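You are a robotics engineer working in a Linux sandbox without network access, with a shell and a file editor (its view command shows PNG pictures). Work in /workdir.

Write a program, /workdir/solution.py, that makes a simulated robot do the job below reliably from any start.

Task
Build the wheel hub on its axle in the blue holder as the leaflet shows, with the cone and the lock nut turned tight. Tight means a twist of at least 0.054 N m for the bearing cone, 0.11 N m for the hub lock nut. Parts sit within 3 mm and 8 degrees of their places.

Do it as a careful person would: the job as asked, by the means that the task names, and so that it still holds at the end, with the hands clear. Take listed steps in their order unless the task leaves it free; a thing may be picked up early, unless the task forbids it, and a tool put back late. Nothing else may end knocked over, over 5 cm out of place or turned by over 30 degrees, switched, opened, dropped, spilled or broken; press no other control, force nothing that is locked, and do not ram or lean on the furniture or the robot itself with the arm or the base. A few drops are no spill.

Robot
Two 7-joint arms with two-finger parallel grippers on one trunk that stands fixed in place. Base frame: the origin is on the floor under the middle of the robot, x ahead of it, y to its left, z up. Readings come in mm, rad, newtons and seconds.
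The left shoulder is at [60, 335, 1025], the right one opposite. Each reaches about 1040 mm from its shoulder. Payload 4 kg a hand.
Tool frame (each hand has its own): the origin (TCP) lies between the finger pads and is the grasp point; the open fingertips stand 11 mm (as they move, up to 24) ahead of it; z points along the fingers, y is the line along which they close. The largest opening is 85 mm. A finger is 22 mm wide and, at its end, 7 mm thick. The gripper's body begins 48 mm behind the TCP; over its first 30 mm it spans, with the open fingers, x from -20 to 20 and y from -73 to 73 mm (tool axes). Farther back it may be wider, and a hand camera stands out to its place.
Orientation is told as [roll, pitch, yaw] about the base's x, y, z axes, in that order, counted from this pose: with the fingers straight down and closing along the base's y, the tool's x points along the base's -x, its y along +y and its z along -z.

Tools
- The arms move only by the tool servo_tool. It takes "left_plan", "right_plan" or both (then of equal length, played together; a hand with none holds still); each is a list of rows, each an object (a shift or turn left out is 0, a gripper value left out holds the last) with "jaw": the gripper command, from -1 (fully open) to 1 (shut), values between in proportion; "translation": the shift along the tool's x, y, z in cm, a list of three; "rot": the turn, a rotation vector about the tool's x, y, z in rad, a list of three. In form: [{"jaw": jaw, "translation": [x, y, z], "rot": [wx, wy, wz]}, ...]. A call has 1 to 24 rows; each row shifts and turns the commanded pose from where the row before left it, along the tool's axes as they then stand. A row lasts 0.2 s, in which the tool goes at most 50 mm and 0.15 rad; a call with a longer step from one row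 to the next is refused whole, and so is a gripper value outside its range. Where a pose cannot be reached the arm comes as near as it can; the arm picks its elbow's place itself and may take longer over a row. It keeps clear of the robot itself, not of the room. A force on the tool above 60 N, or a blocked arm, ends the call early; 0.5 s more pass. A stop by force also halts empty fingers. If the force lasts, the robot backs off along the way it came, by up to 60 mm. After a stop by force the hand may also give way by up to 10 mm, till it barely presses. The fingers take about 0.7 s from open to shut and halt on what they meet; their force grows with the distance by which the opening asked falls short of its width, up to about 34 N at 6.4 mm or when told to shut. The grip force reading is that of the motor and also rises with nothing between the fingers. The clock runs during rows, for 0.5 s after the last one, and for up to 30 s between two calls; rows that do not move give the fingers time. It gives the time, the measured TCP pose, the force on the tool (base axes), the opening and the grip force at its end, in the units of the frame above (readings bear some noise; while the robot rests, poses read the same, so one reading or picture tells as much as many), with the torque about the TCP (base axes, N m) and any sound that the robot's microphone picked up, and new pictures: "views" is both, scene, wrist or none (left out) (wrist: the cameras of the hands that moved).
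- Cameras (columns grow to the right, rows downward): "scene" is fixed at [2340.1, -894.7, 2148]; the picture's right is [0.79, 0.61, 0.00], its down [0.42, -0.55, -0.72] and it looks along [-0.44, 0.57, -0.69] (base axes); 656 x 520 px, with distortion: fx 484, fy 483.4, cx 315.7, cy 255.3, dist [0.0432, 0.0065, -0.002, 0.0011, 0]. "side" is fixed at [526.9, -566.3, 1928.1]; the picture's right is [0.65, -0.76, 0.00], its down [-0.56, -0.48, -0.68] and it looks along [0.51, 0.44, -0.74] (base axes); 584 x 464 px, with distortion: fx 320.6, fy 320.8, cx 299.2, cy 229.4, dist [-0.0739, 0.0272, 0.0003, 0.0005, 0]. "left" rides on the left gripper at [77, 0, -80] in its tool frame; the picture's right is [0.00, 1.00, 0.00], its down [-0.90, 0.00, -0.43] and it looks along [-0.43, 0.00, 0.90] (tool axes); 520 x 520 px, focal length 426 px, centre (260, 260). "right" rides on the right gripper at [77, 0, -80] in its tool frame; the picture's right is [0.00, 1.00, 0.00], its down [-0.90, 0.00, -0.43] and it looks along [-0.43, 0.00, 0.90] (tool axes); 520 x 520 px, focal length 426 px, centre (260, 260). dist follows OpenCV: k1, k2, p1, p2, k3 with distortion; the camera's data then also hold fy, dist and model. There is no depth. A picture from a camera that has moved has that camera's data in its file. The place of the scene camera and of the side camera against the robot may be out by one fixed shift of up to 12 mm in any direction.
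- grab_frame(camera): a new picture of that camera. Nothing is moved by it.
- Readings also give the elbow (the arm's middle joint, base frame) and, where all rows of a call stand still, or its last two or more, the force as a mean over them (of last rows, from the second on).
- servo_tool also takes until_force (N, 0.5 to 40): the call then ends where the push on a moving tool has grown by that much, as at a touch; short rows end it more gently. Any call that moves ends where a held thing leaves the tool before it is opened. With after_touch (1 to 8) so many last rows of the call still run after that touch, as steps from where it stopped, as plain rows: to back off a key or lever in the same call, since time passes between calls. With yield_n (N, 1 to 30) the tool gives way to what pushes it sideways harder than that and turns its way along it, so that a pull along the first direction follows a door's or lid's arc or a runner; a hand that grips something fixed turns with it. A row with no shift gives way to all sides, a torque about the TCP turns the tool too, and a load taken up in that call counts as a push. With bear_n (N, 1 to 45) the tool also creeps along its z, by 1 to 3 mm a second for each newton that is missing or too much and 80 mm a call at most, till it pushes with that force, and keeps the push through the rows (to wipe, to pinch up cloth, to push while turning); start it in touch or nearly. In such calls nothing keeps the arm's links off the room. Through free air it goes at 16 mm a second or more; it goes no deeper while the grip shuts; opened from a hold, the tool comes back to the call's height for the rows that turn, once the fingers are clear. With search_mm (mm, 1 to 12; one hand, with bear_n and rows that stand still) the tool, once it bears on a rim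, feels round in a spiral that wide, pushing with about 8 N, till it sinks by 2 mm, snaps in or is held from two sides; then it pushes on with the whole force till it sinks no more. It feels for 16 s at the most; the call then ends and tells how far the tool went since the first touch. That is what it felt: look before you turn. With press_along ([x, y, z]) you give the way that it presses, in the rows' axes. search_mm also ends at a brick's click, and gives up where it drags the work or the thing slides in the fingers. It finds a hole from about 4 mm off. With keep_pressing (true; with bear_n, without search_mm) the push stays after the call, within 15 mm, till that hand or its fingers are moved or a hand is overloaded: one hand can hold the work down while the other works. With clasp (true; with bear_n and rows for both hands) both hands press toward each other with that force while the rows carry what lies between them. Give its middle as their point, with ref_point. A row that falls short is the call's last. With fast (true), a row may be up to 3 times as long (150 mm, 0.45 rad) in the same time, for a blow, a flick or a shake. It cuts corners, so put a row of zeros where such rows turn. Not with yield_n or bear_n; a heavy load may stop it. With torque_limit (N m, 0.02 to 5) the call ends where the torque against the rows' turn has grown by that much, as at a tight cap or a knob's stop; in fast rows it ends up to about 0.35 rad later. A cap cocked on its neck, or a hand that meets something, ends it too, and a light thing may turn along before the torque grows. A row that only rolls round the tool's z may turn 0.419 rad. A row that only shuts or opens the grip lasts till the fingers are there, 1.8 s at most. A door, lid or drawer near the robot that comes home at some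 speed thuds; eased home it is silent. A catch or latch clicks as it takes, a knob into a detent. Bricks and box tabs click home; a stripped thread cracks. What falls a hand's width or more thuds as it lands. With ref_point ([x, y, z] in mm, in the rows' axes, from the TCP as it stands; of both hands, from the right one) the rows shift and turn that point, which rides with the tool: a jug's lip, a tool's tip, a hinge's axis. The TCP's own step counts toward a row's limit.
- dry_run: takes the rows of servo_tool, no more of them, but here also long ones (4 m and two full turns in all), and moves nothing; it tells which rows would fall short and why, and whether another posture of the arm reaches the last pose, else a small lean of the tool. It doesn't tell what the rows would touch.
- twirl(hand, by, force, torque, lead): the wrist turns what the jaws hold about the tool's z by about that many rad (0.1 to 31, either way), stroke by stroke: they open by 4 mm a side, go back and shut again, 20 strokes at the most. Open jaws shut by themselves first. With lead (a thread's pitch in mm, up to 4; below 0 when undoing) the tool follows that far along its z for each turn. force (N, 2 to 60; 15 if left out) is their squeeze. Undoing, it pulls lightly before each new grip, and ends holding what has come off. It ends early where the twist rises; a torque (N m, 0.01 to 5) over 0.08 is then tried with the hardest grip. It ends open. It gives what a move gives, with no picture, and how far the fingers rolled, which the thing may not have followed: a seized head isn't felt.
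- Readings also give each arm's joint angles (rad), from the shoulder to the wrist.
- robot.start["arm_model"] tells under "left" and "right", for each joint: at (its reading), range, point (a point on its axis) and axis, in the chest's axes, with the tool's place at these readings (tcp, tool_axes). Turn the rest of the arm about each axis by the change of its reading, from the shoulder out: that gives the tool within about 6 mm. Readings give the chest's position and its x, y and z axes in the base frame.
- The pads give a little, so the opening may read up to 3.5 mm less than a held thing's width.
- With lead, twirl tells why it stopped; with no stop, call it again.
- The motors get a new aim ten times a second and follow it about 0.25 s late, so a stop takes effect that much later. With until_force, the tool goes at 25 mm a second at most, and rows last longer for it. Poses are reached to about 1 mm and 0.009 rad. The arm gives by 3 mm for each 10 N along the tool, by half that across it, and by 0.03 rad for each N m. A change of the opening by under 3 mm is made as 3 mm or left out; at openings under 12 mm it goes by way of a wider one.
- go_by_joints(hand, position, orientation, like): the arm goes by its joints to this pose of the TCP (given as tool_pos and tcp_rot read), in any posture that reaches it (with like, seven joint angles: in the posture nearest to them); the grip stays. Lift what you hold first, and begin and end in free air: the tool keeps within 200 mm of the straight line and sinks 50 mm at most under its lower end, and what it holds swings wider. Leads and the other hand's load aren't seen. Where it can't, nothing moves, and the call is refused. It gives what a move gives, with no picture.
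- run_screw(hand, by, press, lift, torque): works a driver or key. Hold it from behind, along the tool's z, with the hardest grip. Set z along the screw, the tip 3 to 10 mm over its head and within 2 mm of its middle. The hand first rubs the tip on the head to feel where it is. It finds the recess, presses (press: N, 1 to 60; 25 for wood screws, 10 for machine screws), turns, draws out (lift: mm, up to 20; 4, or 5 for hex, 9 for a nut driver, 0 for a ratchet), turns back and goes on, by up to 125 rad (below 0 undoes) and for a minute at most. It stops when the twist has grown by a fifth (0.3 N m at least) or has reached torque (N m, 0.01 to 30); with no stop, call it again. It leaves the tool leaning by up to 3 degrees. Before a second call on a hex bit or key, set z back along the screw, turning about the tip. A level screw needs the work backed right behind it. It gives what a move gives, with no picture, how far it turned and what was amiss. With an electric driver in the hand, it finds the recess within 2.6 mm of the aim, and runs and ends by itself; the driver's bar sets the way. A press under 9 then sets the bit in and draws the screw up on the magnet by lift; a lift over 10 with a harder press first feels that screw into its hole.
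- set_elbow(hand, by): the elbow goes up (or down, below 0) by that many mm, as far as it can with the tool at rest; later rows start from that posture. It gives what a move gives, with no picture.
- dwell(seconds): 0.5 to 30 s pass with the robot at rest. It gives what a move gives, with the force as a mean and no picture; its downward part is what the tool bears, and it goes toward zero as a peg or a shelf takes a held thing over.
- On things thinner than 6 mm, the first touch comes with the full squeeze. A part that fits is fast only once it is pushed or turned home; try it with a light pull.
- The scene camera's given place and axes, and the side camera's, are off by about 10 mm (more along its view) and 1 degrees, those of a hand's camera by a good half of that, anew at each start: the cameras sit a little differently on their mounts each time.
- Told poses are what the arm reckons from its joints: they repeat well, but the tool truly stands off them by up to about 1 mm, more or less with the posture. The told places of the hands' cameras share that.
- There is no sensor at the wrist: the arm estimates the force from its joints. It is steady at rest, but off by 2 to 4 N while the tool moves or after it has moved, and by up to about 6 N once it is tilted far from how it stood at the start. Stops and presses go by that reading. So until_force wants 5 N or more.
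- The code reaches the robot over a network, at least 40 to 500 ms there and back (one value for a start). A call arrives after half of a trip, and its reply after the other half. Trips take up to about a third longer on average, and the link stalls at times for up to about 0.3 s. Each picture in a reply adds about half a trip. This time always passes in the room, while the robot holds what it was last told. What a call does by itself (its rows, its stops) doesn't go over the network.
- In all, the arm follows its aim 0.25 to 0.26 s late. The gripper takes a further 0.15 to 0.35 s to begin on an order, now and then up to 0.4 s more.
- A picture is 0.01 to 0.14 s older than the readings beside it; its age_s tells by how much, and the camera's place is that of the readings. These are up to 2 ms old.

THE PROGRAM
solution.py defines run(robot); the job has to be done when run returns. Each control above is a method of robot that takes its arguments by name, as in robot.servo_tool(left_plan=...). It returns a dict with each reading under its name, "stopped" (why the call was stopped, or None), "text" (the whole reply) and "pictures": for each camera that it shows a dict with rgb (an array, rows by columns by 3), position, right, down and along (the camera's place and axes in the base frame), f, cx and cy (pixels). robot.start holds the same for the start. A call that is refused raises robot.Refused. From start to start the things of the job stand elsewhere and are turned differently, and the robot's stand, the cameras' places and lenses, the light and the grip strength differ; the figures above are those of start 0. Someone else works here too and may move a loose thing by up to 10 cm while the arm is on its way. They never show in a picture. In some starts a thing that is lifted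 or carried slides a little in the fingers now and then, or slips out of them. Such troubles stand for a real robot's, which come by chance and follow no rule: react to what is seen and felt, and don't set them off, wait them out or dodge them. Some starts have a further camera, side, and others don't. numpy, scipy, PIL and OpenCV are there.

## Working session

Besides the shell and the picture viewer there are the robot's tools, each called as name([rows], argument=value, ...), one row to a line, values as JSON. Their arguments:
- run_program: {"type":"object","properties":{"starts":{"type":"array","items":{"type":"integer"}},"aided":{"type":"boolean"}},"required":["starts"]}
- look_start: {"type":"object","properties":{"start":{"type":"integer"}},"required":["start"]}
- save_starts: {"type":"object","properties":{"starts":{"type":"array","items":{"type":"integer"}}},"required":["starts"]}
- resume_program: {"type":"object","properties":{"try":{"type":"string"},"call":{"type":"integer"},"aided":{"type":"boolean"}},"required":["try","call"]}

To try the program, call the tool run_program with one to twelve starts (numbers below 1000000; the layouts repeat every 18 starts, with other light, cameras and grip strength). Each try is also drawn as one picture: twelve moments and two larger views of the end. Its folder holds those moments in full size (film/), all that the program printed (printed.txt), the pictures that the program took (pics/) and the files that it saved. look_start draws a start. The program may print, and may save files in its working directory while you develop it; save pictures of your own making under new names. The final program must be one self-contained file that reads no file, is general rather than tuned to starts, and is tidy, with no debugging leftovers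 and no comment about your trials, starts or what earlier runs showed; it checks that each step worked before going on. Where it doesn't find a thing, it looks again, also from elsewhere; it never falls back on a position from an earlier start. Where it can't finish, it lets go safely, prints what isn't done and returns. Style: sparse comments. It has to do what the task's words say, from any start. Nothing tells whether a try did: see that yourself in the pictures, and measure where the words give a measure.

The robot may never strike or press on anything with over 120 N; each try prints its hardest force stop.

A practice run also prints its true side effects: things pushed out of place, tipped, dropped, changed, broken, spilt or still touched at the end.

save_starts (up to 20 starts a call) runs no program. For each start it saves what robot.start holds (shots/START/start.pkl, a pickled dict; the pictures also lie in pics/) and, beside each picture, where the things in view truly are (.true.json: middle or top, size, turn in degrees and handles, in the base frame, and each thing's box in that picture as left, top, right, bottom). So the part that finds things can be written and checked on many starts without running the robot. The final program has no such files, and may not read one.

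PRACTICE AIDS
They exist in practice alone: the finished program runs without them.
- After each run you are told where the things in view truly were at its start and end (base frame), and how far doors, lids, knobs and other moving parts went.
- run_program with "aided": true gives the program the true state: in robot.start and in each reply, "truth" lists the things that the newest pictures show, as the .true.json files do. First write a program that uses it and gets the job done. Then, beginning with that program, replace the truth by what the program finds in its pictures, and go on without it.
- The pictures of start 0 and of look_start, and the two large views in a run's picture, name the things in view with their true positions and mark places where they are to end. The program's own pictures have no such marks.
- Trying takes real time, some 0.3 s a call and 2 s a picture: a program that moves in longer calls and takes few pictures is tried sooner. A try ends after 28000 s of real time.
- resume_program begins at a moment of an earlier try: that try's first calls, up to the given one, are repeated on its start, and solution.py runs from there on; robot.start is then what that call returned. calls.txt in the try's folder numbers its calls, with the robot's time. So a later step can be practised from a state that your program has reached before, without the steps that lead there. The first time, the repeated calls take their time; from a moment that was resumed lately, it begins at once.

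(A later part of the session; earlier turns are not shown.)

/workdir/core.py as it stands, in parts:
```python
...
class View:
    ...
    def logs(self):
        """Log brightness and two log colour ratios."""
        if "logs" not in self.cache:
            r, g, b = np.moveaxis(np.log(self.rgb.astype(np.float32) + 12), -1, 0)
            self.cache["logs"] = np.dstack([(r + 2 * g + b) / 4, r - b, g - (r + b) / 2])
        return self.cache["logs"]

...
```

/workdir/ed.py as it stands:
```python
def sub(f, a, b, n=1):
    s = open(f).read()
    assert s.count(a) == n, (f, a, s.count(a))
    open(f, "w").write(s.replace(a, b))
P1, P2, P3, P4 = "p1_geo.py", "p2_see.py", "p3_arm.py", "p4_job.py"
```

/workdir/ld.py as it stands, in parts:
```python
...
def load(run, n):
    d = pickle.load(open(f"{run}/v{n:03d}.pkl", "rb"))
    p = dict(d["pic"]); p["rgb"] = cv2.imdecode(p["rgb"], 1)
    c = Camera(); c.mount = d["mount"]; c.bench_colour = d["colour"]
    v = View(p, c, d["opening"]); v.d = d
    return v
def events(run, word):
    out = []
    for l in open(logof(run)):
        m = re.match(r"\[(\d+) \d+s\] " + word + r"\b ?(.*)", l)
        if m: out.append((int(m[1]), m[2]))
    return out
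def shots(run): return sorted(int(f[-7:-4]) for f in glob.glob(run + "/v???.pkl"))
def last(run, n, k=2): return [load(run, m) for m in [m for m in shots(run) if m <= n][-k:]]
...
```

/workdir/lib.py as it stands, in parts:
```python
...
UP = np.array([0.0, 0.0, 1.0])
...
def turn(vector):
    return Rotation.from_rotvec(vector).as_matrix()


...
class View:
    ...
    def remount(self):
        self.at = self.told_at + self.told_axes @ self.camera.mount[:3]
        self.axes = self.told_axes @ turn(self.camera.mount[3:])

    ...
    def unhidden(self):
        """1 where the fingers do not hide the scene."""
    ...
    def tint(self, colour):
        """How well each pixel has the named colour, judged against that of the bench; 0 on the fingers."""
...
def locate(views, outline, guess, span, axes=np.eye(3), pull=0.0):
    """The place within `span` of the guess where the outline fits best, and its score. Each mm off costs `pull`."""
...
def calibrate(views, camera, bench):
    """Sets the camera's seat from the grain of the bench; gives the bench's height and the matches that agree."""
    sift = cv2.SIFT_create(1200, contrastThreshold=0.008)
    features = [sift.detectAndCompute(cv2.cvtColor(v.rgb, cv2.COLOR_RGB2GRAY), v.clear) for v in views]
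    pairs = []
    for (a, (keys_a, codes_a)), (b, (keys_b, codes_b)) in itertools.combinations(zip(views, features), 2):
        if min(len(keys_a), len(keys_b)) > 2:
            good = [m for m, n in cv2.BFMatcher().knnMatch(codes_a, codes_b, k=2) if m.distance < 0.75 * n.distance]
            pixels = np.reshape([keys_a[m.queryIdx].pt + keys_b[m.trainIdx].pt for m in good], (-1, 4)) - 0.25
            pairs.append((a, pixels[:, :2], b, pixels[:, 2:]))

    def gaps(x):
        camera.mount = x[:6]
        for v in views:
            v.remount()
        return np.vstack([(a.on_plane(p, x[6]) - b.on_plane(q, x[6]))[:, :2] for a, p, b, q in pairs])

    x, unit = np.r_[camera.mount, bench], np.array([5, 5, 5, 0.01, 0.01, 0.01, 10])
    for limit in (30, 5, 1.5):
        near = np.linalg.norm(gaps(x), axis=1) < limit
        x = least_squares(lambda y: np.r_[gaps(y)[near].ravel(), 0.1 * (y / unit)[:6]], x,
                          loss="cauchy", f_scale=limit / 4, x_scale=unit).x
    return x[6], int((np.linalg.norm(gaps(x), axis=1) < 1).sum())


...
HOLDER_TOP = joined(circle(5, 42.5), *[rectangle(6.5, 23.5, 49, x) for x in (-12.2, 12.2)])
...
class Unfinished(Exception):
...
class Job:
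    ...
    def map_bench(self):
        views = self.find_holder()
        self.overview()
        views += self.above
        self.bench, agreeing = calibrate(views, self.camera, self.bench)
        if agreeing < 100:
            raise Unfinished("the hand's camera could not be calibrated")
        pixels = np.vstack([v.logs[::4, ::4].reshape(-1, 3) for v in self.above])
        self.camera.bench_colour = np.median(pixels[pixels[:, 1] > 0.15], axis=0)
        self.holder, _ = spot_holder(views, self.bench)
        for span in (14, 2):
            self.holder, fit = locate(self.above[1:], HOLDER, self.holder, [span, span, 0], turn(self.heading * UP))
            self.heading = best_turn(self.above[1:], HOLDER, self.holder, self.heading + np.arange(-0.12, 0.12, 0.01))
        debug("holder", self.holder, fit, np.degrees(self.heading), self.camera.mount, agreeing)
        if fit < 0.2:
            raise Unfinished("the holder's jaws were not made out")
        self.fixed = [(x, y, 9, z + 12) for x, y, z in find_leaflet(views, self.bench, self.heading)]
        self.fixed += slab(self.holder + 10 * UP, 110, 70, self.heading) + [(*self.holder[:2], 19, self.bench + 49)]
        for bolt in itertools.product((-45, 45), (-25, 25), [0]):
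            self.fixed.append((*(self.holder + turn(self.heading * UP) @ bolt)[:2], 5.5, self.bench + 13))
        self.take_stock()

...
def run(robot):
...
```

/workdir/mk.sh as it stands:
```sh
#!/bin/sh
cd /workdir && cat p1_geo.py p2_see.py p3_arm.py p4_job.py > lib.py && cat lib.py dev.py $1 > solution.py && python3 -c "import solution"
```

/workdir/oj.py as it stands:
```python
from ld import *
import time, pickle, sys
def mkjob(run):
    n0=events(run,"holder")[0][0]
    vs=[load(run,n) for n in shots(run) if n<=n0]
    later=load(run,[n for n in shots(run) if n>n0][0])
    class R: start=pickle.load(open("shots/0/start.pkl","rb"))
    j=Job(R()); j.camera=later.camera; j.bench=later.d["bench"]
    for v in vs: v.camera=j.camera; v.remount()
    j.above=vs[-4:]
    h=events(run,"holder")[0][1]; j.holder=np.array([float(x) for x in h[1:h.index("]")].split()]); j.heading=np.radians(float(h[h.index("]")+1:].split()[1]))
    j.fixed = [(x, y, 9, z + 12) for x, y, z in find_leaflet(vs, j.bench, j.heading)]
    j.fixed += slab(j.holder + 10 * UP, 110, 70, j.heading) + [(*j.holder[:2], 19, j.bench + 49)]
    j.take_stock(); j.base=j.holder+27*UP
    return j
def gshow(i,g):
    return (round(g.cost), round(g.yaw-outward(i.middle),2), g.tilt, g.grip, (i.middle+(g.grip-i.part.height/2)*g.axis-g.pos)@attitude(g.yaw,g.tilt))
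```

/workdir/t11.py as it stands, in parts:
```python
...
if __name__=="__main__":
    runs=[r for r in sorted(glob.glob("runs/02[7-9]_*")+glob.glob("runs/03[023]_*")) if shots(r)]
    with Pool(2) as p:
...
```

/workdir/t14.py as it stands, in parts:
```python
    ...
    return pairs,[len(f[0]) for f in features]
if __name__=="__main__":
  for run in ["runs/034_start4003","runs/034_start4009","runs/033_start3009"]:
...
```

```bash
cd /workdir; cat > e4.py <<'EOF'
from ed import *
sub(P2, '''    sift = cv2.SIFT_create(1200, contrastThreshold=0.008)
    features = [sift.detectAndCompute(cv2.cvtColor(v.rgb, cv2.COLOR_RGB2GRAY), v.clear) for v in views]
''', '''    sift, features = cv2.SIFT_create(contrastThreshold=0.004), []
    for v in views:
        grey, bare = cv2.cvtColor(v.rgb, cv2.COLOR_RGB2GRAY), np.uint8(cv2.blur(v.tint("bare"), (11, 11)) > 0.6)
        features.append(sift.compute(grey, sorted(sift.detect(grey, bare), key=lambda key: -key.response)[:1500]))
''')
sub(P4, '''        self.bench, agreeing = calibrate(views, self.camera, self.bench)
        if agreeing < 100:
            raise Unfinished("the hand's camera could not be calibrated")
        pixels = np.vstack([v.logs[::4, ::4].reshape(-1, 3) for v in self.above])
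        self.camera.bench_colour = np.median(pixels[pixels[:, 1] > 0.15], axis=0)
''', '''        pixels = np.vstack([v.logs[::4, ::4].reshape(-1, 3) for v in self.above])
        self.camera.bench_colour = np.median(pixels[pixels[:, 1] > 0.15], axis=0)
        self.bench, agreeing = calibrate(views, self.camera, self.bench)
        if agreeing < 100:
            raise Unfinished("the hand's camera could not be calibrated")
''')
EOF
python3 e4.py; ./mk.sh; cat > t15.py <<'EOF'
# calibration: old (logged) and new; height of the holder's top from the close views
from oj import *
from multiprocessing import Pool
def one(run):
    try:
        n0=events(run,"holder")[0][0]; n1=events(run,"bore")[0][0]
        vs=[load(run,n) for n in shots(run) if n<=n0]; cl=last(run,n1,2)
    except Exception as e: return ""
    h=events(run,"holder")[0][1]; holder=np.array([float(x) for x in h[1:h.index("]")].split()]); heading=np.radians(float(h[h.index("]")+1:].split()[1]))
    cam=cl[0].camera; cl[1].camera=cam; out=[]
    p,f=locate(cl,HOLDER_TOP,holder,[3,3,9],turn(heading*UP)); out.append(f"old {holder[2]:.1f} n {h.split()[-1]:>5} close z {p[2]:.1f} fit {f:.2f}")
    old=cam.mount.copy(); cam.mount=np.zeros(6)
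    for v in vs: v.camera=cam; v.remount(); v.clear=v.unhidden()
    t=time.time(); z,a=calibrate(vs,cam,750.); t=time.time()-t
    for v in cl: v.remount()
    p,f=locate(cl,HOLDER_TOP,holder,[3,3,9],turn(heading*UP)); out.append(f"new {z:.1f} n {a:5d} close z {p[2]:.1f} fit {f:.2f} dmount {(cam.mount-old)[:3].round(1)} {t:.1f}s")
    return f"{run[5:]:14s} "+" | ".join(out)
if __name__=="__main__":
    runs=[r for r in sorted(glob.glob("runs/02[7-9]_*")+glob.glob("runs/03[0234]_*")) if shots(r)]
    with Pool(2) as p:
        for l in p.imap(one,runs[::-1]):
            if l: print(l,flush=True)
EOF
timeout 570 python3 t15.py
```

```text
034_start4013  old 749.8 n  1761 close z 751.2 fit 0.55 | new 749.9 n  3255 close z 751.7 fit 0.55 dmount [-0.2  0.5 -0.1] 2.0s
034_start4012  old 749.5 n  1011 close z 750.8 fit 0.58 | new 749.3 n  1539 close z 750.7 fit 0.58 dmount [-0.   0.4  0.2] 1.9s
034_start4010  old 749.8 n   613 close z 751.2 fit 0.59 | new 749.5 n   975 close z 751.0 fit 0.59 dmount [-0.2 -0.4  0.2] 2.1s
034_start4009  old 750.1 n  1012 close z 752.2 fit 0.59 | new 750.0 n  2594 close z 752.1 fit 0.59 dmount [-0.1  0.1  0.1] 2.3s
034_start4003  old 756.6 n   369 close z 750.9 fit 0.56 | new 749.0 n   490 close z 750.5 fit 0.56 dmount [ 0.5 -1.2  0.2] 1.8s
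034_start4000  old 750.0 n  2165 close z 751.4 fit 0.61 | new 750.2 n  3041 close z 751.6 fit 0.61 dmount [ 0.3  0.  -0.2] 1.9s
033_start3023  old 749.3 n  2352 close z 750.8 fit 0.61 | new 749.3 n  4542 close z 750.6 fit 0.61 dmount [-0.1  0.2  0. ] 2.2s
033_start3022  old 749.4 n  2064 close z 750.8 fit 0.60 | new 749.1 n  2573 close z 750.9 fit 0.60 dmount [0.2 0.1 0.2] 2.1s
033_start3020  old 750.7 n  2978 close z 752.0 fit 0.61 | new 750.7 n  4534 close z 752.1 fit 0.61 dmount [ 0.2 -0.1 -0.1] 1.9s
033_start3014  old 749.9 n  1595 close z 751.1 fit 0.58 | new 749.6 n  2649 close z 750.9 fit 0.58 dmount [-0.2 -0.5  0.1] 2.0s
033_start3009  old 749.1 n  1209 close z 750.3 fit 0.59 | new 749.1 n  1453 close z 750.3 fit 0.59 dmount [0. 0. 0.] 1.8s
033_start3007  old 750.3 n  1987 close z 750.9 fit 0.55 | new 750.2 n  4094 close z 751.0 fit 0.55 dmount [ 0.2 -0.2 -0. ] 1.9s
033_start3006  old 750.0 n  2057 close z 751.2 fit 0.61 | new 749.8 n  3140 close z 751.2 fit 0.61 dmount [0.4 0.8 0.1] 2.0s
032_start2028  old 749.8 n  2124 close z 751.1 fit 0.58 | new 750.1 n  4336 close z 751.1 fit 0.58 dmount [-0.2  0.3 -0.1] 1.7s
032_start2027  old 749.6 n  1758 close z 750.5 fit 0.59 | new 750.2 n  3690 close z 751.1 fit 0.58 dmount [-0.2  1.1 -0. ] 2.0s
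032_start2025  old 750.4 n  2439 close z 751.6 fit 0.59 | new 750.4 n  5395 close z 751.4 fit 0.59 dmount [0.3 0.2 0.2] 1.9s
032_start2022  old 749.2 n  1357 close z 751.1 fit 0.58 | new 749.5 n  2089 close z 751.5 fit 0.58 dmount [-0.   1.1 -0. ] 1.9s
032_start2020  old 749.3 n   892 close z 751.0 fit 0.60 | new 749.3 n  1610 close z 751.0 fit 0.59 dmount [ 0.   0.2 -0. ] 2.1s
032_start1008  old 750.5 n  3128 close z 752.1 fit 0.60 | new 750.4 n  5745 close z 751.7 fit 0.60 dmount [0.2 0.3 0.1] 2.1s
030_start9     old 749.7 n  2804 close z 750.3 fit 0.61 | new 749.9 n  4036 close z 750.7 fit 0.61 dmount [-0.1 -0.  -0.2] 2.1s
030_start8     old 749.0 n  2353 close z 750.2 fit 0.62 | new 748.9 n  2650 close z 750.3 fit 0.62 dmount [ 0.2  0.1 -0. ] 2.0s
030_start5     old 749.7 n  2369 close z 751.1 fit 0.61 | new 749.9 n  4981 close z 751.3 fit 0.61 dmount [-0.1  0.4 -0. ] 2.1s
030_start3     old 750.0 n  4197 close z 752.1 fit 0.61 | new 750.0 n  5498 close z 752.1 fit 0.61 dmount [-0.   0.5  0.1] 2.2s
030_start13    old 749.1 n  1380 close z 751.1 fit 0.58 | new 749.1 n  2499 close z 750.9 fit 0.58 dmount [ 0.  -0.1  0.2] 2.2s
030_start0     old 748.8 n  1266 close z 750.7 fit 0.60 | new 749.0 n  1981 close z 750.8 fit 0.60 dmount [0.2 0.8 0.1] 2.2s
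029_start9     old 749.5 n  2842 close z 750.8 fit 0.60 | new 749.6 n  4140 close z 750.7 fit 0.60 dmount [-0.1 -0.1 -0.2] 2.0s
029_start8     old 749.2 n  2361 close z 750.6 fit 0.61 | new 749.2 n  2652 close z 750.6 fit 0.61 dmount [ 0.2  0.1 -0. ] 2.0s
029_start3     old 750.2 n  4152 close z 752.1 fit 0.61 | new 749.8 n  5521 close z 752.0 fit 0.61 dmount [-0.1  0.4  0.4] 2.2s
029_start2     old 750.2 n  1124 close z 751.8 fit 0.58 | new 750.6 n  1518 close z 752.3 fit 0.58 dmount [ 0.2  0.9 -0.1] 2.3s
029_start1     old 750.3 n  2189 close z 751.3 fit 0.58 | new 750.2 n  4455 close z 751.0 fit 0.58 dmount [-0.2  0.1  0. ] 2.0s
029_start0     old 749.0 n  1236 close z 750.9 fit 0.60 | new 749.0 n  1966 close z 751.4 fit 0.60 dmount [ 0.1  0.6 -0. ] 1.8s
028_start9     old 749.4 n  2835 close z 751.2 fit 0.60 | new 749.4 n  4028 close z 751.3 fit 0.60 dmount [-0.2 -0.2 -0.1] 1.9s
028_start6     old 749.7 n  4020 close z 751.3 fit 0.62 | new 749.5 n  5453 close z 751.1 fit 0.62 dmount [ 0.  -0.7  0.1] 1.9s
028_start4     old 749.4 n  2352 close z 750.9 fit 0.61 | new 749.3 n  3750 close z 751.0 fit 0.61 dmount [0.2 0.9 0.2] 2.0s
028_start2     old 749.9 n  1165 close z 752.0 fit 0.58 | new 750.1 n  1566 close z 752.3 fit 0.58 dmount [-0.   0.9 -0. ] 1.9s
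028_start15    old 751.5 n  2149 close z 751.5 fit 0.57 | new 751.5 n  3918 close z 751.9 fit 0.57 dmount [ 0.5 -0.2 -0.1] 2.0s
028_start0     old 749.1 n  1241 close z 750.4 fit 0.59 | new 749.1 n  2062 close z 750.6 fit 0.59 dmount [0.  0.7 0. ] 1.9s
027_start7     old 749.8 n  1741 close z 750.6 fit 0.56 | new 749.7 n  3475 close z 750.3 fit 0.56 dmount [ 0.4 -0.1 -0.1] 1.9s
027_start5     old 749.8 n  2374 close z 751.7 fit 0.60 | new 749.8 n  4990 close z 751.8 fit 0.60 dmount [-0.1  0.4  0.1] 2.3s
027_start14    old 749.5 n  2703 close z 751.0 fit 0.58 | new 749.4 n  4200 close z 751.0 fit 0.58 dmount [ 0.1 -0.1  0.2] 2.3s
027_start13    old 749.2 n  1397 close z 750.7 fit 0.58 | new 749.0 n  2551 close z 750.3 fit 0.58 dmount [-0.   0.   0.4] 1.2s
```

```bash
cd /workdir; for p in "axle" "dust ring" "ball cage" "hub shell" "bearing cone" "brass spacer" "lock nut"; do echo "$p: $(cat runs/03[0234]*/log.txt runs/03[02]*/printed.txt 2>/dev/null | grep "hold $p" | sed "s/.*hold $p //" | awk '{printf "%.2f\n",$1}' | sort -n | tr '\n' ' ')"; done; echo; sed -n '/SLIP brass/,$p' runs/034_start4009/log.txt | grep -v cand | sed 's/  */ /g' | cut -c1-150 | head -120
```

```text
axle: 0.26 0.26 0.27 0.30 0.36 0.36 0.37 0.37 0.38 0.38 0.41 0.41 0.41 0.41 0.42 0.42 0.42 0.42 0.42 0.43 0.43 0.43 0.43 0.44 0.44 0.45 0.47 0.47 
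dust ring: 0.50 0.55 0.61 0.67 0.67 0.68 0.68 0.69 0.70 0.70 0.71 0.71 0.71 0.71 0.71 0.71 0.72 0.72 0.72 0.73 0.73 0.73 0.74 0.74 0.74 0.74 0.74 0.74 0.74 0.74 0.75 0.75 0.75 0.77 
ball cage: 0.41 0.43 0.44 0.47 0.47 0.47 0.48 0.49 0.49 0.49 0.49 0.50 0.50 0.50 0.50 0.50 0.50 0.51 0.51 0.52 0.52 0.52 0.53 0.53 0.53 0.53 0.53 0.53 0.53 0.54 0.54 0.55 0.57 0.60 0.68 
hub shell: 0.16 0.17 0.17 0.17 0.17 0.17 0.17 0.17 0.17 0.18 0.18 0.18 0.18 0.18 0.18 0.18 0.18 0.19 0.19 0.19 0.19 0.19 0.20 0.20 0.20 0.20 0.21 0.22 0.23 0.23 0.24 0.24 0.26 0.27 0.27 0.27 0.27 0.28 0.28 0.28 0.29 0.30 0.32 0.32 0.32 0.33 0.37 
bearing cone: 0.36 0.38 0.39 0.41 0.42 0.45 0.45 0.45 0.46 0.46 0.47 0.47 0.48 0.48 0.49 0.49 0.49 0.49 0.50 0.50 0.54 0.54 0.59 
brass spacer: 0.60 0.68 0.73 0.74 0.74 0.74 0.75 0.75 0.75 0.76 0.77 0.77 0.77 0.79 0.79 
lock nut: 0.34 0.37 0.38 0.39 0.39 0.41 0.42 0.43 0.43 0.43 0.43 0.44 0.45 0.45 0.46 0.46 0.47 0.47 0.47 0.48 0.49 0.49 0.49 0.50 0.51 0.52 0.52 0.53 0.54 0.55 0.55 0.56 0.57 0.58 0.60 0.61 0.64 0.64 0.69 0.70 0.70 

[429 918s] SLIP brass spacer [592.47 357.53 855.46] [108.36 -97.73 78.38] 0
[438 934s] T brass spacer [602.0, 349.0, 762.0] 1.0 0 [760.0, 765.0]
[440 937s] stock [('brass spacer', [602.0, 349.0, 761.0]), ('lock nut', [698.0, 340.0, 772.0])]
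[447 950s] lies brass spacer 2.135 [601.76 348.81 762.96] [-0.01 0.02 1. ]
[447 950s] close brass spacer [601.76 348.96 762.58] True
[447 950s] grip 52.232 -0.7 0.785 0 [0. 0. 1.] 2.5 [ 0. 0. 21.8]
[451 959s] down [-0.06 -0.06 -0.18] None
[452 960s] took 17.1
[455 966s] T brass spacer [446.0, 466.0, 946.0] -58.0 0 [944.0, 949.0]
[455 966s] hold brass spacer 0.603 0.0 [-0.06 -0.29 0.15] 17.1
[458 972s] lower [ 0.61 -0.02 -0.25] 135.75 False
[459 976s] lower [-0.5 0.34 0.95] 120.95 False
[464 983s] T brass spacer [485.0, 456.0, 897.0] -64.0 0 [894.0, 899.0]
[466 985s] change 0.911
[466 985s] tip [ 0.85 0.7 144. ] 0.606
[466 985s] seen brass spacer [ 0.52 0.17 -0.7 ] 0.526
[473 996s] lies lock nut 1.841 [697.88 340.06 773.96] [-0.03 0.06 1. ]
[473 996s] close lock nut [697.88 340.06 772.08] True
[473 996s] grip 1.837 -3.919 -0.919 0.47 [0. 0. 1.] 4 [-3. -0. 18.61]
[478 1004s] down [ 0.15 -0.4 -0.73] None
[479 1006s] took 16.8
[482 1013s] T hub lock nut [446.0, 467.0, 949.0] 17.0 1 [945.0, 953.0]
[482 1013s] hold lock nut 0.465 0.0 [-0.75 -0.34 0.3 ] 16.8
[485 1019s] lower [0.15 0.5 0.61] 136.609 False
[486 1022s] lower [ 0.16 -0.11 2.11] 127.609 False
[491 1030s] T hub axle [485.0, 457.0, 850.0] -49.0 0 [777.0, 923.0]
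[491 1030s] T hub shell [486.0, 457.0, 850.0] -52.0 0 [816.0, 883.0]
[491 1030s] T brass spacer [485.0, 457.0, 897.0] -65.0 0 [894.0, 899.0]
[491 1030s] T bearing cone [485.0, 457.0, 883.0] 30.0 0 [872.0, 894.0]
[491 1030s] T hub lock nut [485.0, 457.0, 909.0] 17.0 0 [905.0, 913.0]
[493 1032s] change 0.805
[493 1032s] tip [ 1.2 1.35 145.85] 0.522
[493 1032s] seen lock nut [ 0.18 -0.11 0.1 ] 0.379
[493 1032s] TESTFLIP
[500 1046s] down [-0.04 0.1 -0.28] None
[501 1048s] took 18.9
[505 1060s] T hub axle [609.0, 526.0, 781.0] 8.0 81 [755.0, 807.0]
[505 1060s] T hub shell [609.0, 527.0, 780.0] 142.0 82 [742.0, 819.0]
[505 1060s] T dust ring [616.0, 559.0, 786.0] 166.0 81 [767.0, 805.0]
[505 1060s] T brass spacer [619.0, 572.0, 789.0] 0.0 81 [776.0, 802.0]
[505 1060s] T bearing cone [616.0, 559.0, 786.0] 162.0 81 [770.0, 803.0]
[505 1060s] T hub lock nut [621.0, 584.0, 790.0] 154.0 81 [778.0, 803.0]
[505 1060s] hold lock nut 0.342 0.36 [ 1.22 -0.86 1.02] 16.8
[507 1063s] T hub axle [609.0, 528.0, 781.0] 8.0 80 [755.0, 807.0]
[507 1063s] T hub shell [609.0, 528.0, 780.0] 141.0 82 [742.0, 819.0]
[507 1063s] T dust ring [616.0, 560.0, 786.0] 166.0 80 [767.0, 806.0]
[507 1063s] T brass spacer [619.0, 573.0, 789.0] 1.0 80 [776.0, 802.0]
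[507 1063s] T bearing cone [616.0, 560.0, 787.0] 162.0 80 [770.0, 803.0]
[507 1063s] T hub lock nut [621.0, 585.0, 791.0] 153.0 81 [778.0, 804.0]
[507 1063s] hold lock nut 0.379 0.0 [-0.12 0.17 -0.03] 16.8
[507 1063s] aside lock nut [620.14 592.29 776.08] -0.5 -1.851
[508 1068s] lower [-0.61 0.9 11.33] -9.213 True
[515 1089s] T hub axle [610.0, 527.0, 776.0] -11.0 90 [761.0, 790.0]
[515 1089s] T dust ring [603.0, 495.0, 776.0] -10.0 90 [754.0, 799.0]
[515 1089s] T hub shell [609.0, 527.0, 777.0] 170.0 90 [743.0, 811.0]
[515 1089s] T dust ring [615.0, 561.0, 776.0] 170.0 91 [756.0, 796.0]
[515 1089s] T bearing cone [616.0, 560.0, 775.0] 170.0 90 [760.0, 790.0]
[515 1089s] UNWIND [-1.93 0.33 -1.65 2.23 -2.96 -0.54 -2.71]
[516 1091s] SHORT [ 1.8 -3.81 -1.6 ] 6.278 -0.006 [-2.23 0.38 -2.07 1.96 -2.96 -0.94 -2.79]
[520 1112s] T brass spacer [618.0, 574.0, 775.0] -11.0 90 [762.0, 787.0]
[520 1112s] T hub lock nut [620.0, 586.0, 775.0] 170.0 90 [763.0, 787.0]
[524 1118s] SHORT [-34.74 -3.53 22.33] -0.005 -0.002 [-0.69 1.4 0.09 0.04 -0.5 1.96 2.09]
[527 1121s] lies lock nut 1.472 [620.8 585.18 777.37] [-0.19 -0.97 0.13]
[527 1121s] close lock nut [620.8 585.18 777.37] True
[527 1121s] grip 22.217 -19.159 -2.182 -0.5 [-0.19 -0.97 0.13] 4 [ 3.19 0. 18.61]
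[532 1133s] down [ 0.17 -0.07 -0.13] None
[533 1135s] took 17.1
[536 1142s] T hub axle [465.0, 468.0, 886.0] 127.0 14 [811.0, 960.0]
[536 1142s] T hub shell [464.0, 469.0, 885.0] 169.0 14 [845.0, 926.0]
[536 1142s] T dust ring [457.0, 472.0, 918.0] -131.0 14 [910.0, 925.0]
[536 1142s] T bearing cone [458.0, 471.0, 918.0] -153.0 14 [904.0, 932.0]
[536 1142s] T hub lock nut [452.0, 474.0, 943.0] -176.0 14 [936.0, 950.0]
[536 1142s] hold lock nut 0.516 0.0 [ 0.87 -0.28 -0.11] 16.8
[539 1149s] lower [ 0.43 -0.78 -0.3 ] 135.704 False
[540 1151s] lower [-0.09 0.84 6.3 ] 131.796 True
[541 1156s] wiggle [ 1.62 1.73 127.87] None
[542 1158s] TEXT ['heard: thud']
[546 1164s] T hub axle [472.0, 551.0, 775.0] -98.0 90 [761.0, 790.0]
[546 1164s] T dust ring [505.0, 546.0, 776.0] -98.0 90 [756.0, 796.0]
[546 1164s] T hub shell [472.0, 551.0, 777.0] -98.0 90 [743.0, 811.0]
[546 1164s] T dust ring [439.0, 556.0, 776.0] 84.0 91 [753.0, 799.0]
[546 1164s] T brass spacer [426.0, 558.0, 775.0] -98.0 90 [763.0, 787.0]
[546 1164s] T bearing cone [439.0, 556.0, 775.0] 82.0 90 [762.0, 789.0]
[546 1164s] T hub lock nut [414.0, 560.0, 775.0] -99.0 90 [765.0, 785.0]
[548 1166s] change 0.027
[557 1180s] stock []
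[557 1180s] search lock nut 1.188 [412.96 559.94 778.52] [-0.19 0.6 -0.78]
[565 1197s] lies lock nut 1.211 [412.81 559.82 776.8 ] [0.14 0.96 0.24]
[565 1197s] close lock nut [412.81 559.82 776.8 ] True
[565 1197s] grip 52.968 -19.548 -2.285 -0.25 [-0.14 -0.96 -0.24] 4 [ 1.6 0. 18.61]
[571 1211s] down [-0.36 0.01 15.28] stopped in row 9 (left hand): the force on the tool changed by as much as was asked; the commanded pose now lies o
[571 1211s] missed 30.9
[577 1226s] T hub axle [473.0, 551.0, 775.0] -98.0 90 [761.0, 790.0]
[577 1226s] T dust ring [506.0, 546.0, 776.0] -99.0 90 [756.0, 796.0]
[577 1226s] T hub shell [473.0, 551.0, 777.0] -98.0 90 [743.0, 811.0]
[577 1226s] T dust ring [440.0, 556.0, 776.0] 84.0 91 [753.0, 799.0]
[577 1226s] T bearing cone [440.0, 556.0, 775.0] 82.0 90 [762.0, 789.0]
[581 1231s] lies lock nut 1.296 [411.01 560.44 777.68] [0.08 0.97 0.21]
[581 1231s] close lock nut [411.01 560.44 777.68] True
[581 1231s] grip 140.343 -19.469 -2.223 -0.5 [-0.08 -0.97 -0.21] 4 [ 3.19 -0. 18.61]
[586 1247s] down [ 0.29 -0.44 15.56] stopped in row 9 (left hand): the force on the tool changed by as much as was asked; the commanded pose now lies 
[586 1247s] missed 31.2
[593 1264s] T dust ring [439.0, 556.0, 776.0] 84.0 92 [753.0, 799.0]
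[593 1264s] T brass spacer [426.0, 558.0, 774.0] -98.0 90 [762.0, 787.0]
[593 1264s] T bearing cone [440.0, 556.0, 775.0] 83.0 91 [762.0, 788.0]
[597 1268s] lies lock nut 1.299 [412.32 560.19 779.14] [-0.05 -0.97 -0.22]
[597 1268s] close lock nut [412.32 560.19 779.14] True
[597 1268s] grip 229.642 -20.926 -2.188 -0.5 [-0.05 -0.97 -0.22] 4 [ 3.19 -0. 18.61]
[603 1286s] down [ 0.18 -0.28 14.4 ] stopped in row 9 (left hand): the force on the tool changed by as much as was asked; the commanded pose now lies 
[603 1286s] missed 30.9
[615 1310s] lies lock nut 1.276 [415.79 560.5 777.42] [-0.99 0.12 -0.12]
[615 1310s] close lock nut [415.79 560.5 777.42] True
[615 1310s] grip 34.879 -19.207 -0.683 -0.5 [ 0.99 -0.12 0.12] 4 [ 3.19 0. 18.61]
[624 1329s] down [ 0.14 -0.18 -0.18] None
[625 1331s] took 19.2
[629 1340s] T hub axle [466.0, 467.0, 884.0] -110.0 15 [811.0, 958.0]
[629 1340s] T hub shell [465.0, 467.0, 883.0] -43.0 16 [842.0, 924.0]
[629 1340s] T dust ring [457.0, 471.0, 916.0] 19.0 16 [907.0, 924.0]
[629 1340s] T bearing cone [458.0, 471.0, 916.0] -31.0 15 [903.0, 930.0]
[629 1340s] T hub lock nut [452.0, 474.0, 941.0] -58.0 15 [934.0, 948.0]
```

```bash
cd /workdir; for s in 4013 4000; do echo == $s; sed -n '/TESTFLIP/,$p' runs/034_start$s/log.txt | grep -v "cand\|T dust\|T hub shell\|T bearing\|T brass\|T ball" | sed 's/  */ /g' | cut -c1-130 | head -105; done
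```

```text
== 4013
[420 886s] TESTFLIP
[427 899s] down [0.5 0.09 0.47] None
[428 900s] took 17.2
[432 912s] T hub lock nut [543.0, 291.0, 779.0] 179.0 123 [767.0, 792.0]
[432 912s] hold lock nut 0.419 0.04 [ 1.9 -2.1 -7.56] 17.2
[434 916s] T hub lock nut [542.0, 293.0, 785.0] 179.0 123 [773.0, 798.0]
[434 916s] hold lock nut 0.559 0.0 [-0. 0. 0.] 16.7
[434 916s] aside lock nut [552.11 281.12 782.51] -0.5 -1.537
[435 921s] lower [ 0.2 -0.5 1.19] -21.56 False
[444 935s] SHORT [-14.07 -75.91 -1.12] -1.79 0.005 [ 1.06 1.44 2.18 1.57 1.69 -1.7 -3.06]
[446 936s] SHORT [ 60.27 -9.64 148.1 ] -1.794 0.003 [ 1.06 1.44 2.18 1.58 1.68 -1.7 -3.06]
[446 936s] UNWIND [ 1.06 1.44 2.18 1.58 1.68 -1.7 -3.06]
[447 937s] SHORT [ -0.4 -0.7 -86.3] -0.005 -0.005 [ 1.01 1.44 2.28 1.51 1.66 -1.82 -3.06]
[448 938s] SHORT [ 91.73 167.1 -85.7 ] -0.009 0.0 [ 1.02 1.44 2.28 1.52 1.66 -1.82 -3.06]
[454 961s] lies lock nut 1.504 [546.45 287.17 755.54] [-0.03 -0.22 0.97]
[454 961s] close lock nut [546.45 287.17 755.54] True
[454 961s] grip 8.043 -0.706 -1.327 0 [-0.03 -0.22 0.97] 4 [ 0. 0. 18.61]
[460 976s] down [ 0.05 0.13 -0.25] None
[461 978s] took 19.6
[464 984s] T hub lock nut [629.0, 96.0, 947.0] -139.0 168 [941.0, 954.0]
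[464 984s] hold lock nut 0.64 0.2 [ 1.42 -0.75 -1.11] 19.6
[469 993s] lower [ 0.54 0.11 -0.09] 135.905 False
[470 995s] lower [ 0.49 0.75 -0.49] 125.005 False
[475 1002s] T hub lock nut [665.0, 80.0, 903.0] -141.0 180 [899.0, 907.0]
[477 1005s] change 0.426
[477 1005s] tip [ 0.85 0. 144.3 ] 0.434
[477 1005s] seen lock nut [-0.28 0.3 -6.35] 0.335
[485 1048s] twirl [ 0.21 -0.65 0.46] -0.005 29.7 None 6.283
[491 1086s] twirl [-0.69 -1.45 0.16] -0.013 29.7 None 6.283
[497 1124s] twirl [0.61 0.95 0.86] -0.011 29.7 None 6.283
[499 1157s] twirl [0.21 0.15 0.56] -0.014 29.7 None 6.283
[501 1191s] twirl [ 1.21 -0.15 0.66] -0.02 29.7 None 6.283
[503 1224s] twirl [-0.09 1.05 0.26] -0.016 29.7 None 6.283
[505 1258s] twirl [0.91 0.25 0.86] -0.023 30.4 None 6.283
[507 1291s] twirl [-0.49 -0.05 0.96] -0.023 29.9 None 6.283
[513 1328s] twirl [-0.39 -0.05 0.06] -0.023 26.4 None 6.283
[517 1334s] T hub lock nut [664.0, 81.0, 903.0] -174.0 180 [899.0, 907.0]
[519 1336s] tip [ 0.7 -0.15 144.25] 0.462
[519 1336s] seen lock nut [-0.48 0.85 0.1 ] 0.374
[523 1375s] twirl [0.13 0.58 0.16] 0.004 26.4 None 6.283
[527 1411s] twirl [ 0.03 -0.22 0.46] -0.003 26.4 None 6.283
[533 1449s] twirl [-0.67 -1.12 0.76] -0.012 26.4 None 6.283
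[536 1483s] twirl [ 0.53 -0.62 -0.34] -0.007 26.4 None 6.283
[539 1518s] twirl [ 0.33 -0.02 0.86] -0.008 26.4 None 6.283
[545 1555s] twirl [-0.37 1.28 0.86] -0.011 26.4 None 6.283
[551 1593s] twirl [-0.87 0.38 0.26] -0.008 26.4 None 6.283
[557 1631s] twirl [ 0.03 -1.12 0.56] -0.008 26.4 None 6.283
[560 1666s] twirl [ 0.33 -0.82 0.56] -0.01 26.4 None 6.283
[564 1672s] T hub lock nut [664.0, 80.0, 903.0] -174.0 180 [899.0, 907.0]
[566 1674s] tip [ 0.35 0. 144.1 ] 0.449
[566 1674s] seen lock nut [-0.14 0. -0.9 ] 0.343
[573 1687s] down [ 0.25 0.39 -0.03] None
[574 1689s] took 16.7
[578 1701s] T hub lock nut [544.0, 292.0, 782.0] -94.0 57 [770.0, 794.0]
[578 1701s] hold lock nut 0.428 0.0 [ 2.8 -2.55 -6.91] 16.7
[580 1704s] T hub lock nut [541.0, 295.0, 788.0] -94.0 57 [776.0, 801.0]
[580 1704s] hold lock nut 0.578 0.04 [0. 0. 0.] 16.7
[580 1704s] aside lock nut [551.46 281.91 782.18] -0.5 -1.53
[581 1710s] lower [ 0.6 -1.1 1.62] -21.187 False
[586 1718s] T hub lock nut [547.0, 290.0, 754.0] -79.0 0 [750.0, 758.0]
[595 1732s] lies lock nut 1.822 [546.24 291.78 755.82] [-0.03 -0.07 1. ]
[595 1732s] close lock nut [546.24 291.43 753.83] True
[595 1732s] grip 21.714 -1.0 0.286 0 [0. 0. 1.] 4 [ 0. 0. 20.61]
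[600 1744s] down [-0.24 0.07 -0.04] None
[601 1745s] took 16.7
[604 1751s] T hub lock nut [627.0, 96.0, 948.0] -113.0 0 [944.0, 952.0]
[604 1751s] hold lock nut 0.692 0.0 [-0.33 -0.02 0.05] 16.7
[610 1762s] lower [ 0.71 -0.47 -0.25] 135.75 False
[611 1764s] lower [ 0.1 -0.25 3.05] 128.55 False
[616 1771s] T hub lock nut [664.0, 80.0, 909.0] -113.0 0 [905.0, 913.0]
[618 1774s] change 0.544
[618 1774s] tip [ 0.7 0. 144.8] 0.497
[618 1774s] seen lock nut [-0.48 0. -1.25] 0.332
[626 1817s] twirl [-0.37 -0.85 -0.44] -0.008 26.0 None 6.283
[632 1855s] twirl [-0.17 -0.35 -1.14] -0.01 26.0 None 6.283
[634 1888s] twirl [ 0.33 -0.85 -0.84] -0.013 26.4 None 6.283
[636 1922s] twirl [ 0.83 -0.95 -0.64] -0.015 26.4 None 6.283
[642 1959s] twirl [ 0.53 -0.65 -1.44] -0.01 26.4 None 6.283
[647 1994s] twirl [ 0.53 -0.95 -1.64] -2.529 26.4 the twist at the wrist rose to the torque asked for 5.533
[653 2023s] twirl [0.23 1.35 0.06] 0.775 30.4 the twist at the wrist rose to the torque asked for 0.733
[657 2030s] T hub lock nut [665.0, 80.0, 903.0] -128.0 0 [899.0, 907.0]
[659 2033s] tip [ 1.05 0.5 144.55] 0.462
[659 2033s] seen lock nut [-0.12 -0.14 -1.1 ] 0.338
[660 2035s] END 2770.276 [-1.06 0.32 -1.05 0.37 -0.9 -1.82 -3.06] [1.56 1.5 2.28 2.24 2.24 2.05 1.03] 576
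== 4000
[451 1032s] TESTFLIP
[458 1047s] down [ 0.51 0.65 -0.57] None
[459 1049s] took 16.8
[463 1062s] T hub axle [664.0, 131.0, 850.0] -154.0 1 [777.0, 923.0]
[463 1062s] T hub lock nut [754.0, 234.0, 783.0] 119.0 123 [771.0, 796.0]
[463 1062s] hold lock nut 0.485 0.0 [-0.95 -4.02 -6.82] 16.8
[463 1062s] UNWIND [ 0.65 1.33 1.06 0.73 2.6 -1.3 -1.37]
[464 1067s] SHORT [ -1.02 0.11 -68.5 ] 6.281 0.002 [ 0.4 1.18 1.16 0.04 2.53 -1.91 -1.42]
[468 1082s] SHORT [-182.16 -28.97 76.61] 1.76 0.001 [ 0.25 1.07 0.06 0.75 3.06 -1.82 3.06]
[469 1082s] T hub lock nut [553.0, 197.0, 865.0] -141.0 123 [853.0, 878.0]
[469 1082s] hold lock nut 0.534 0.0 [ 0. 0. -0.] 16.8
[469 1082s] aside lock nut [750.46 223.87 782.29] -0.5 -1.492
[473 1104s] lower [ 7.75 -1.83 6.49] -16.447 False
[475 1108s] SHORT [-1.7 0.5 -4.2] 0.004 -0.023 [ 0.26 1.14 0.08 0.78 3.04 -1.71 3.07]
[476 1110s] UNWIND [ 0.26 1.14 0.08 0.78 3.04 -1.71 3.07]
[477 1113s] SHORT [ -1. 1.1 -123.7] -0.006 -0.002 [ 0.25 1.04 0.07 0.55 3.05 -2.05 3.05]
[478 1114s] SHORT [ 27.42 138.72 -118.5 ] -0.001 0.002 [ 0.25 1.03 0.07 0.55 3.04 -2.06 3.05]
[481 1138s] T hub lock nut [580.0, 194.0, 754.0] -153.0 180 [750.0, 758.0]
[490 1152s] lies lock nut 1.752 [579.69 194.73 754.57] [-0.16 0.02 0.99]
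[490 1152s] close lock nut [579.69 194.73 754.57] True
[490 1152s] grip 22.56 -0.594 0.3 0 [-0.16 0.02 0.99] 4 [ 0. 0. 19.61]
[497 1166s] down [ 0.91 -0.03 -0.17] None
[498 1168s] took 17.1
[502 1177s] T hub lock nut [644.0, 165.0, 948.0] 150.0 171 [942.0, 954.0]
[502 1177s] hold lock nut 0.614 -0.16 [-0.02 -0.7 -0.6 ] 17.1
[508 1188s] lower [ 0.23 -0.24 -0.1 ] 135.897 False
[509 1191s] lower [ 0.09 0.04 -0.5 ] 124.997 False
[514 1200s] T hub lock nut [664.0, 130.0, 903.0] 147.0 180 [899.0, 907.0]
[516 1203s] change 0.59
[516 1203s] tip [ -0.15 0. 145.1 ] 0.541
[516 1203s] seen lock nut [-0.4 0.15 -6.35] 0.413
[524 1248s] twirl [-1.87 0.4 0.42] 0.007 29.3 None 6.283
[530 1287s] twirl [0.73 0.3 0.72] 0.005 26.4 None 6.283
[536 1326s] twirl [0.43 0.2 0.92] -0.0 26.4 None 6.283
[540 1362s] twirl [-0.77 -1.2 1.22] -0.0 26.4 None 6.283
[546 1402s] twirl [ 0.73 -0.1 -0.38] -0.006 26.4 None 6.283
[552 1441s] twirl [0.33 0.5 0.72] -0.008 26.4 None 6.283
[558 1480s] twirl [-0.07 -0.5 0.22] -0.016 26.4 None 6.283
[564 1519s] twirl [0.03 0.9 1.22] -0.025 26.4 None 6.283
[570 1558s] twirl [-0.07 -0. 0.42] -0.03 26.4 None 6.283
[576 1567s] tip [ -0.2 0. 145.15] 0.581
[576 1567s] seen lock nut [-0.51 0.5 -0.2 ] 0.435
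[581 1607s] twirl [ 0.07 -0. -0.18] 0.001 26.4 None 6.283
[583 1641s] twirl [0.97 0.5 0.42] -0.001 26.4 None 6.283
[589 1680s] twirl [0.97 0.2 0.92] 0.007 26.4 None 6.283
[595 1720s] twirl [ 0.17 -0.4 -0.08] 0.007 26.4 None 6.283
[601 1759s] twirl [ 1.47 -0.6 -0.18] 0.001 26.4 None 6.283
[603 1792s] twirl [0.97 0.7 1.52] 0.008 26.4 None 6.283
[606 1827s] twirl [ 0.37 -0.3 0.22] -0.001 26.4 None 6.283
[608 1860s] twirl [1.17 0.3 0.62] 0.001 26.4 None 6.283
[610 1894s] twirl [-0.63 -0.5 -0.08] -0.002 26.4 None 6.283
[616 1903s] tip [ 0.15 -0.15 144.35] 0.562
[616 1903s] seen lock nut [-0.7 -0.15 -0.25] 0.427
[623 1918s] down [ 0.58 0.25 -0.07] None
[624 1920s] took 16.8
[628 1933s] T hub lock nut [755.0, 234.0, 783.0] -63.0 56 [771.0, 796.0]
[628 1933s] hold lock nut 0.487 0.0 [-1.09 -4.45 -5.42] 16.8
[628 1933s] UNWIND [ 0.65 1.33 1.05 0.72 2.62 -1.3 -1.39]
[629 1939s] SHORT [ -1.72 0.6 -67.2 ] 6.29 -0.003 [ 0.39 1.18 1.1 0.03 2.59 -1.92 -1.43]
[633 1954s] SHORT [-181.76 -29.06 76.75] 1.763 0.001 [ 0.25 1.07 0.05 0.75 3.06 -1.82 3.06]
[634 1954s] T hub lock nut [553.0, 197.0, 865.0] 38.0 57 [853.0, 877.0]
[634 1954s] hold lock nut 0.535 0.0 [-0.02 -0.15 -0. ] 16.8
[634 1954s] aside lock nut [750.46 224.26 780.65] -0.5 -1.49
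[638 1976s] lower [ 7.41 -2.17 7.54] -15.404 True
[641 1982s] UNWIND [ 0.26 1.11 0.07 0.82 3.04 -1.68 3.07]
[642 1985s] SHORT [ -0.6 -0.5 -110. ] 0.003 0.003 [ 0.25 1.01 0.06 0.55 3.04 -2.05 3.04]
[643 1986s] SHORT [ 29.82 135.72 -108.6 ] 0.0 0.0 [ 0.25 1.01 0.06 0.54 3.04 -2.05 3.03]
[646 2005s] T hub lock nut [572.0, 192.0, 754.0] -7.0 0 [750.0, 758.0]
[655 2019s] lies lock nut 1.795 [571.38 191.9 754.01] [-0.06 -0.01 1. ]
[655 2019s] close lock nut [571.03 191.75 753.97] True
[655 2019s] grip 22.502 -1.0 0.68 0 [0. 0. 1.] 4 [ 0. 0. 20.61]
[660 2030s] down [-0.03 0.25 -0.68] None
[661 2032s] took 16.8
[665 2038s] T hub lock nut [626.0, 144.0, 948.0] -49.0 0 [944.0, 952.0]
[665 2038s] hold lock nut 0.639 0.0 [-0.11 -0.18 -0.4 ] 16.8
[668 2046s] lower [-0.4 0.52 -0.7 ] 135.302 False
[669 2048s] lower [ 0.59 -0.03 2.5 ] 128.002 False
[676 2059s] change 0.611
[676 2059s] tip [ 0. -0.35 144.5 ] 0.552
[676 2059s] seen lock nut [-0.2 0.34 -0.8 ] 0.384
[684 2104s] twirl [-0.4 -0.8 -0.08] 0.001 26.1 None 6.283
[688 2141s] twirl [ 0.1 1. -1.48] -0.006 26.1 None 6.283
[694 2180s] twirl [ 0.7 -1. -1.58] -0.004 26.1 None 6.283
[700 2219s] twirl [-0.3 0.4 -1.08] -0.004 26.4 None 6.283
[706 2258s] twirl [ 0. -0.1 -0.98] -0.006 26.4 None 6.283
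[712 2304s] twirl [-0.2 -0. -0.38] 0.003 26.4 None 6.283
[718 2323s] twirl [-0.1 0.2 -0.18] -0.344 26.4 the twist at the wrist rose to the torque asked for 0.035
[720 2336s] twirl [ 0.4 0.6 -0.08] -0.484 26.4 the twist at the wrist rose to the torque asked for 0.035
[724 2343s] T hub lock nut [665.0, 130.0, 903.0] -75.0 0 [899.0, 907.0]
[726 2346s] tip [ 0.5 0. 145.15] 0.52
[726 2346s] seen lock nut [ 0.01 0.3 -0.35] 0.406
[727 2348s] END 3233.404 [-0.32 0.31 -0.69 0.04 -0.66 -2.06 -1.85] [1.33 1.43 1.32 2.26 3.06 1.8 3.06] 616
```

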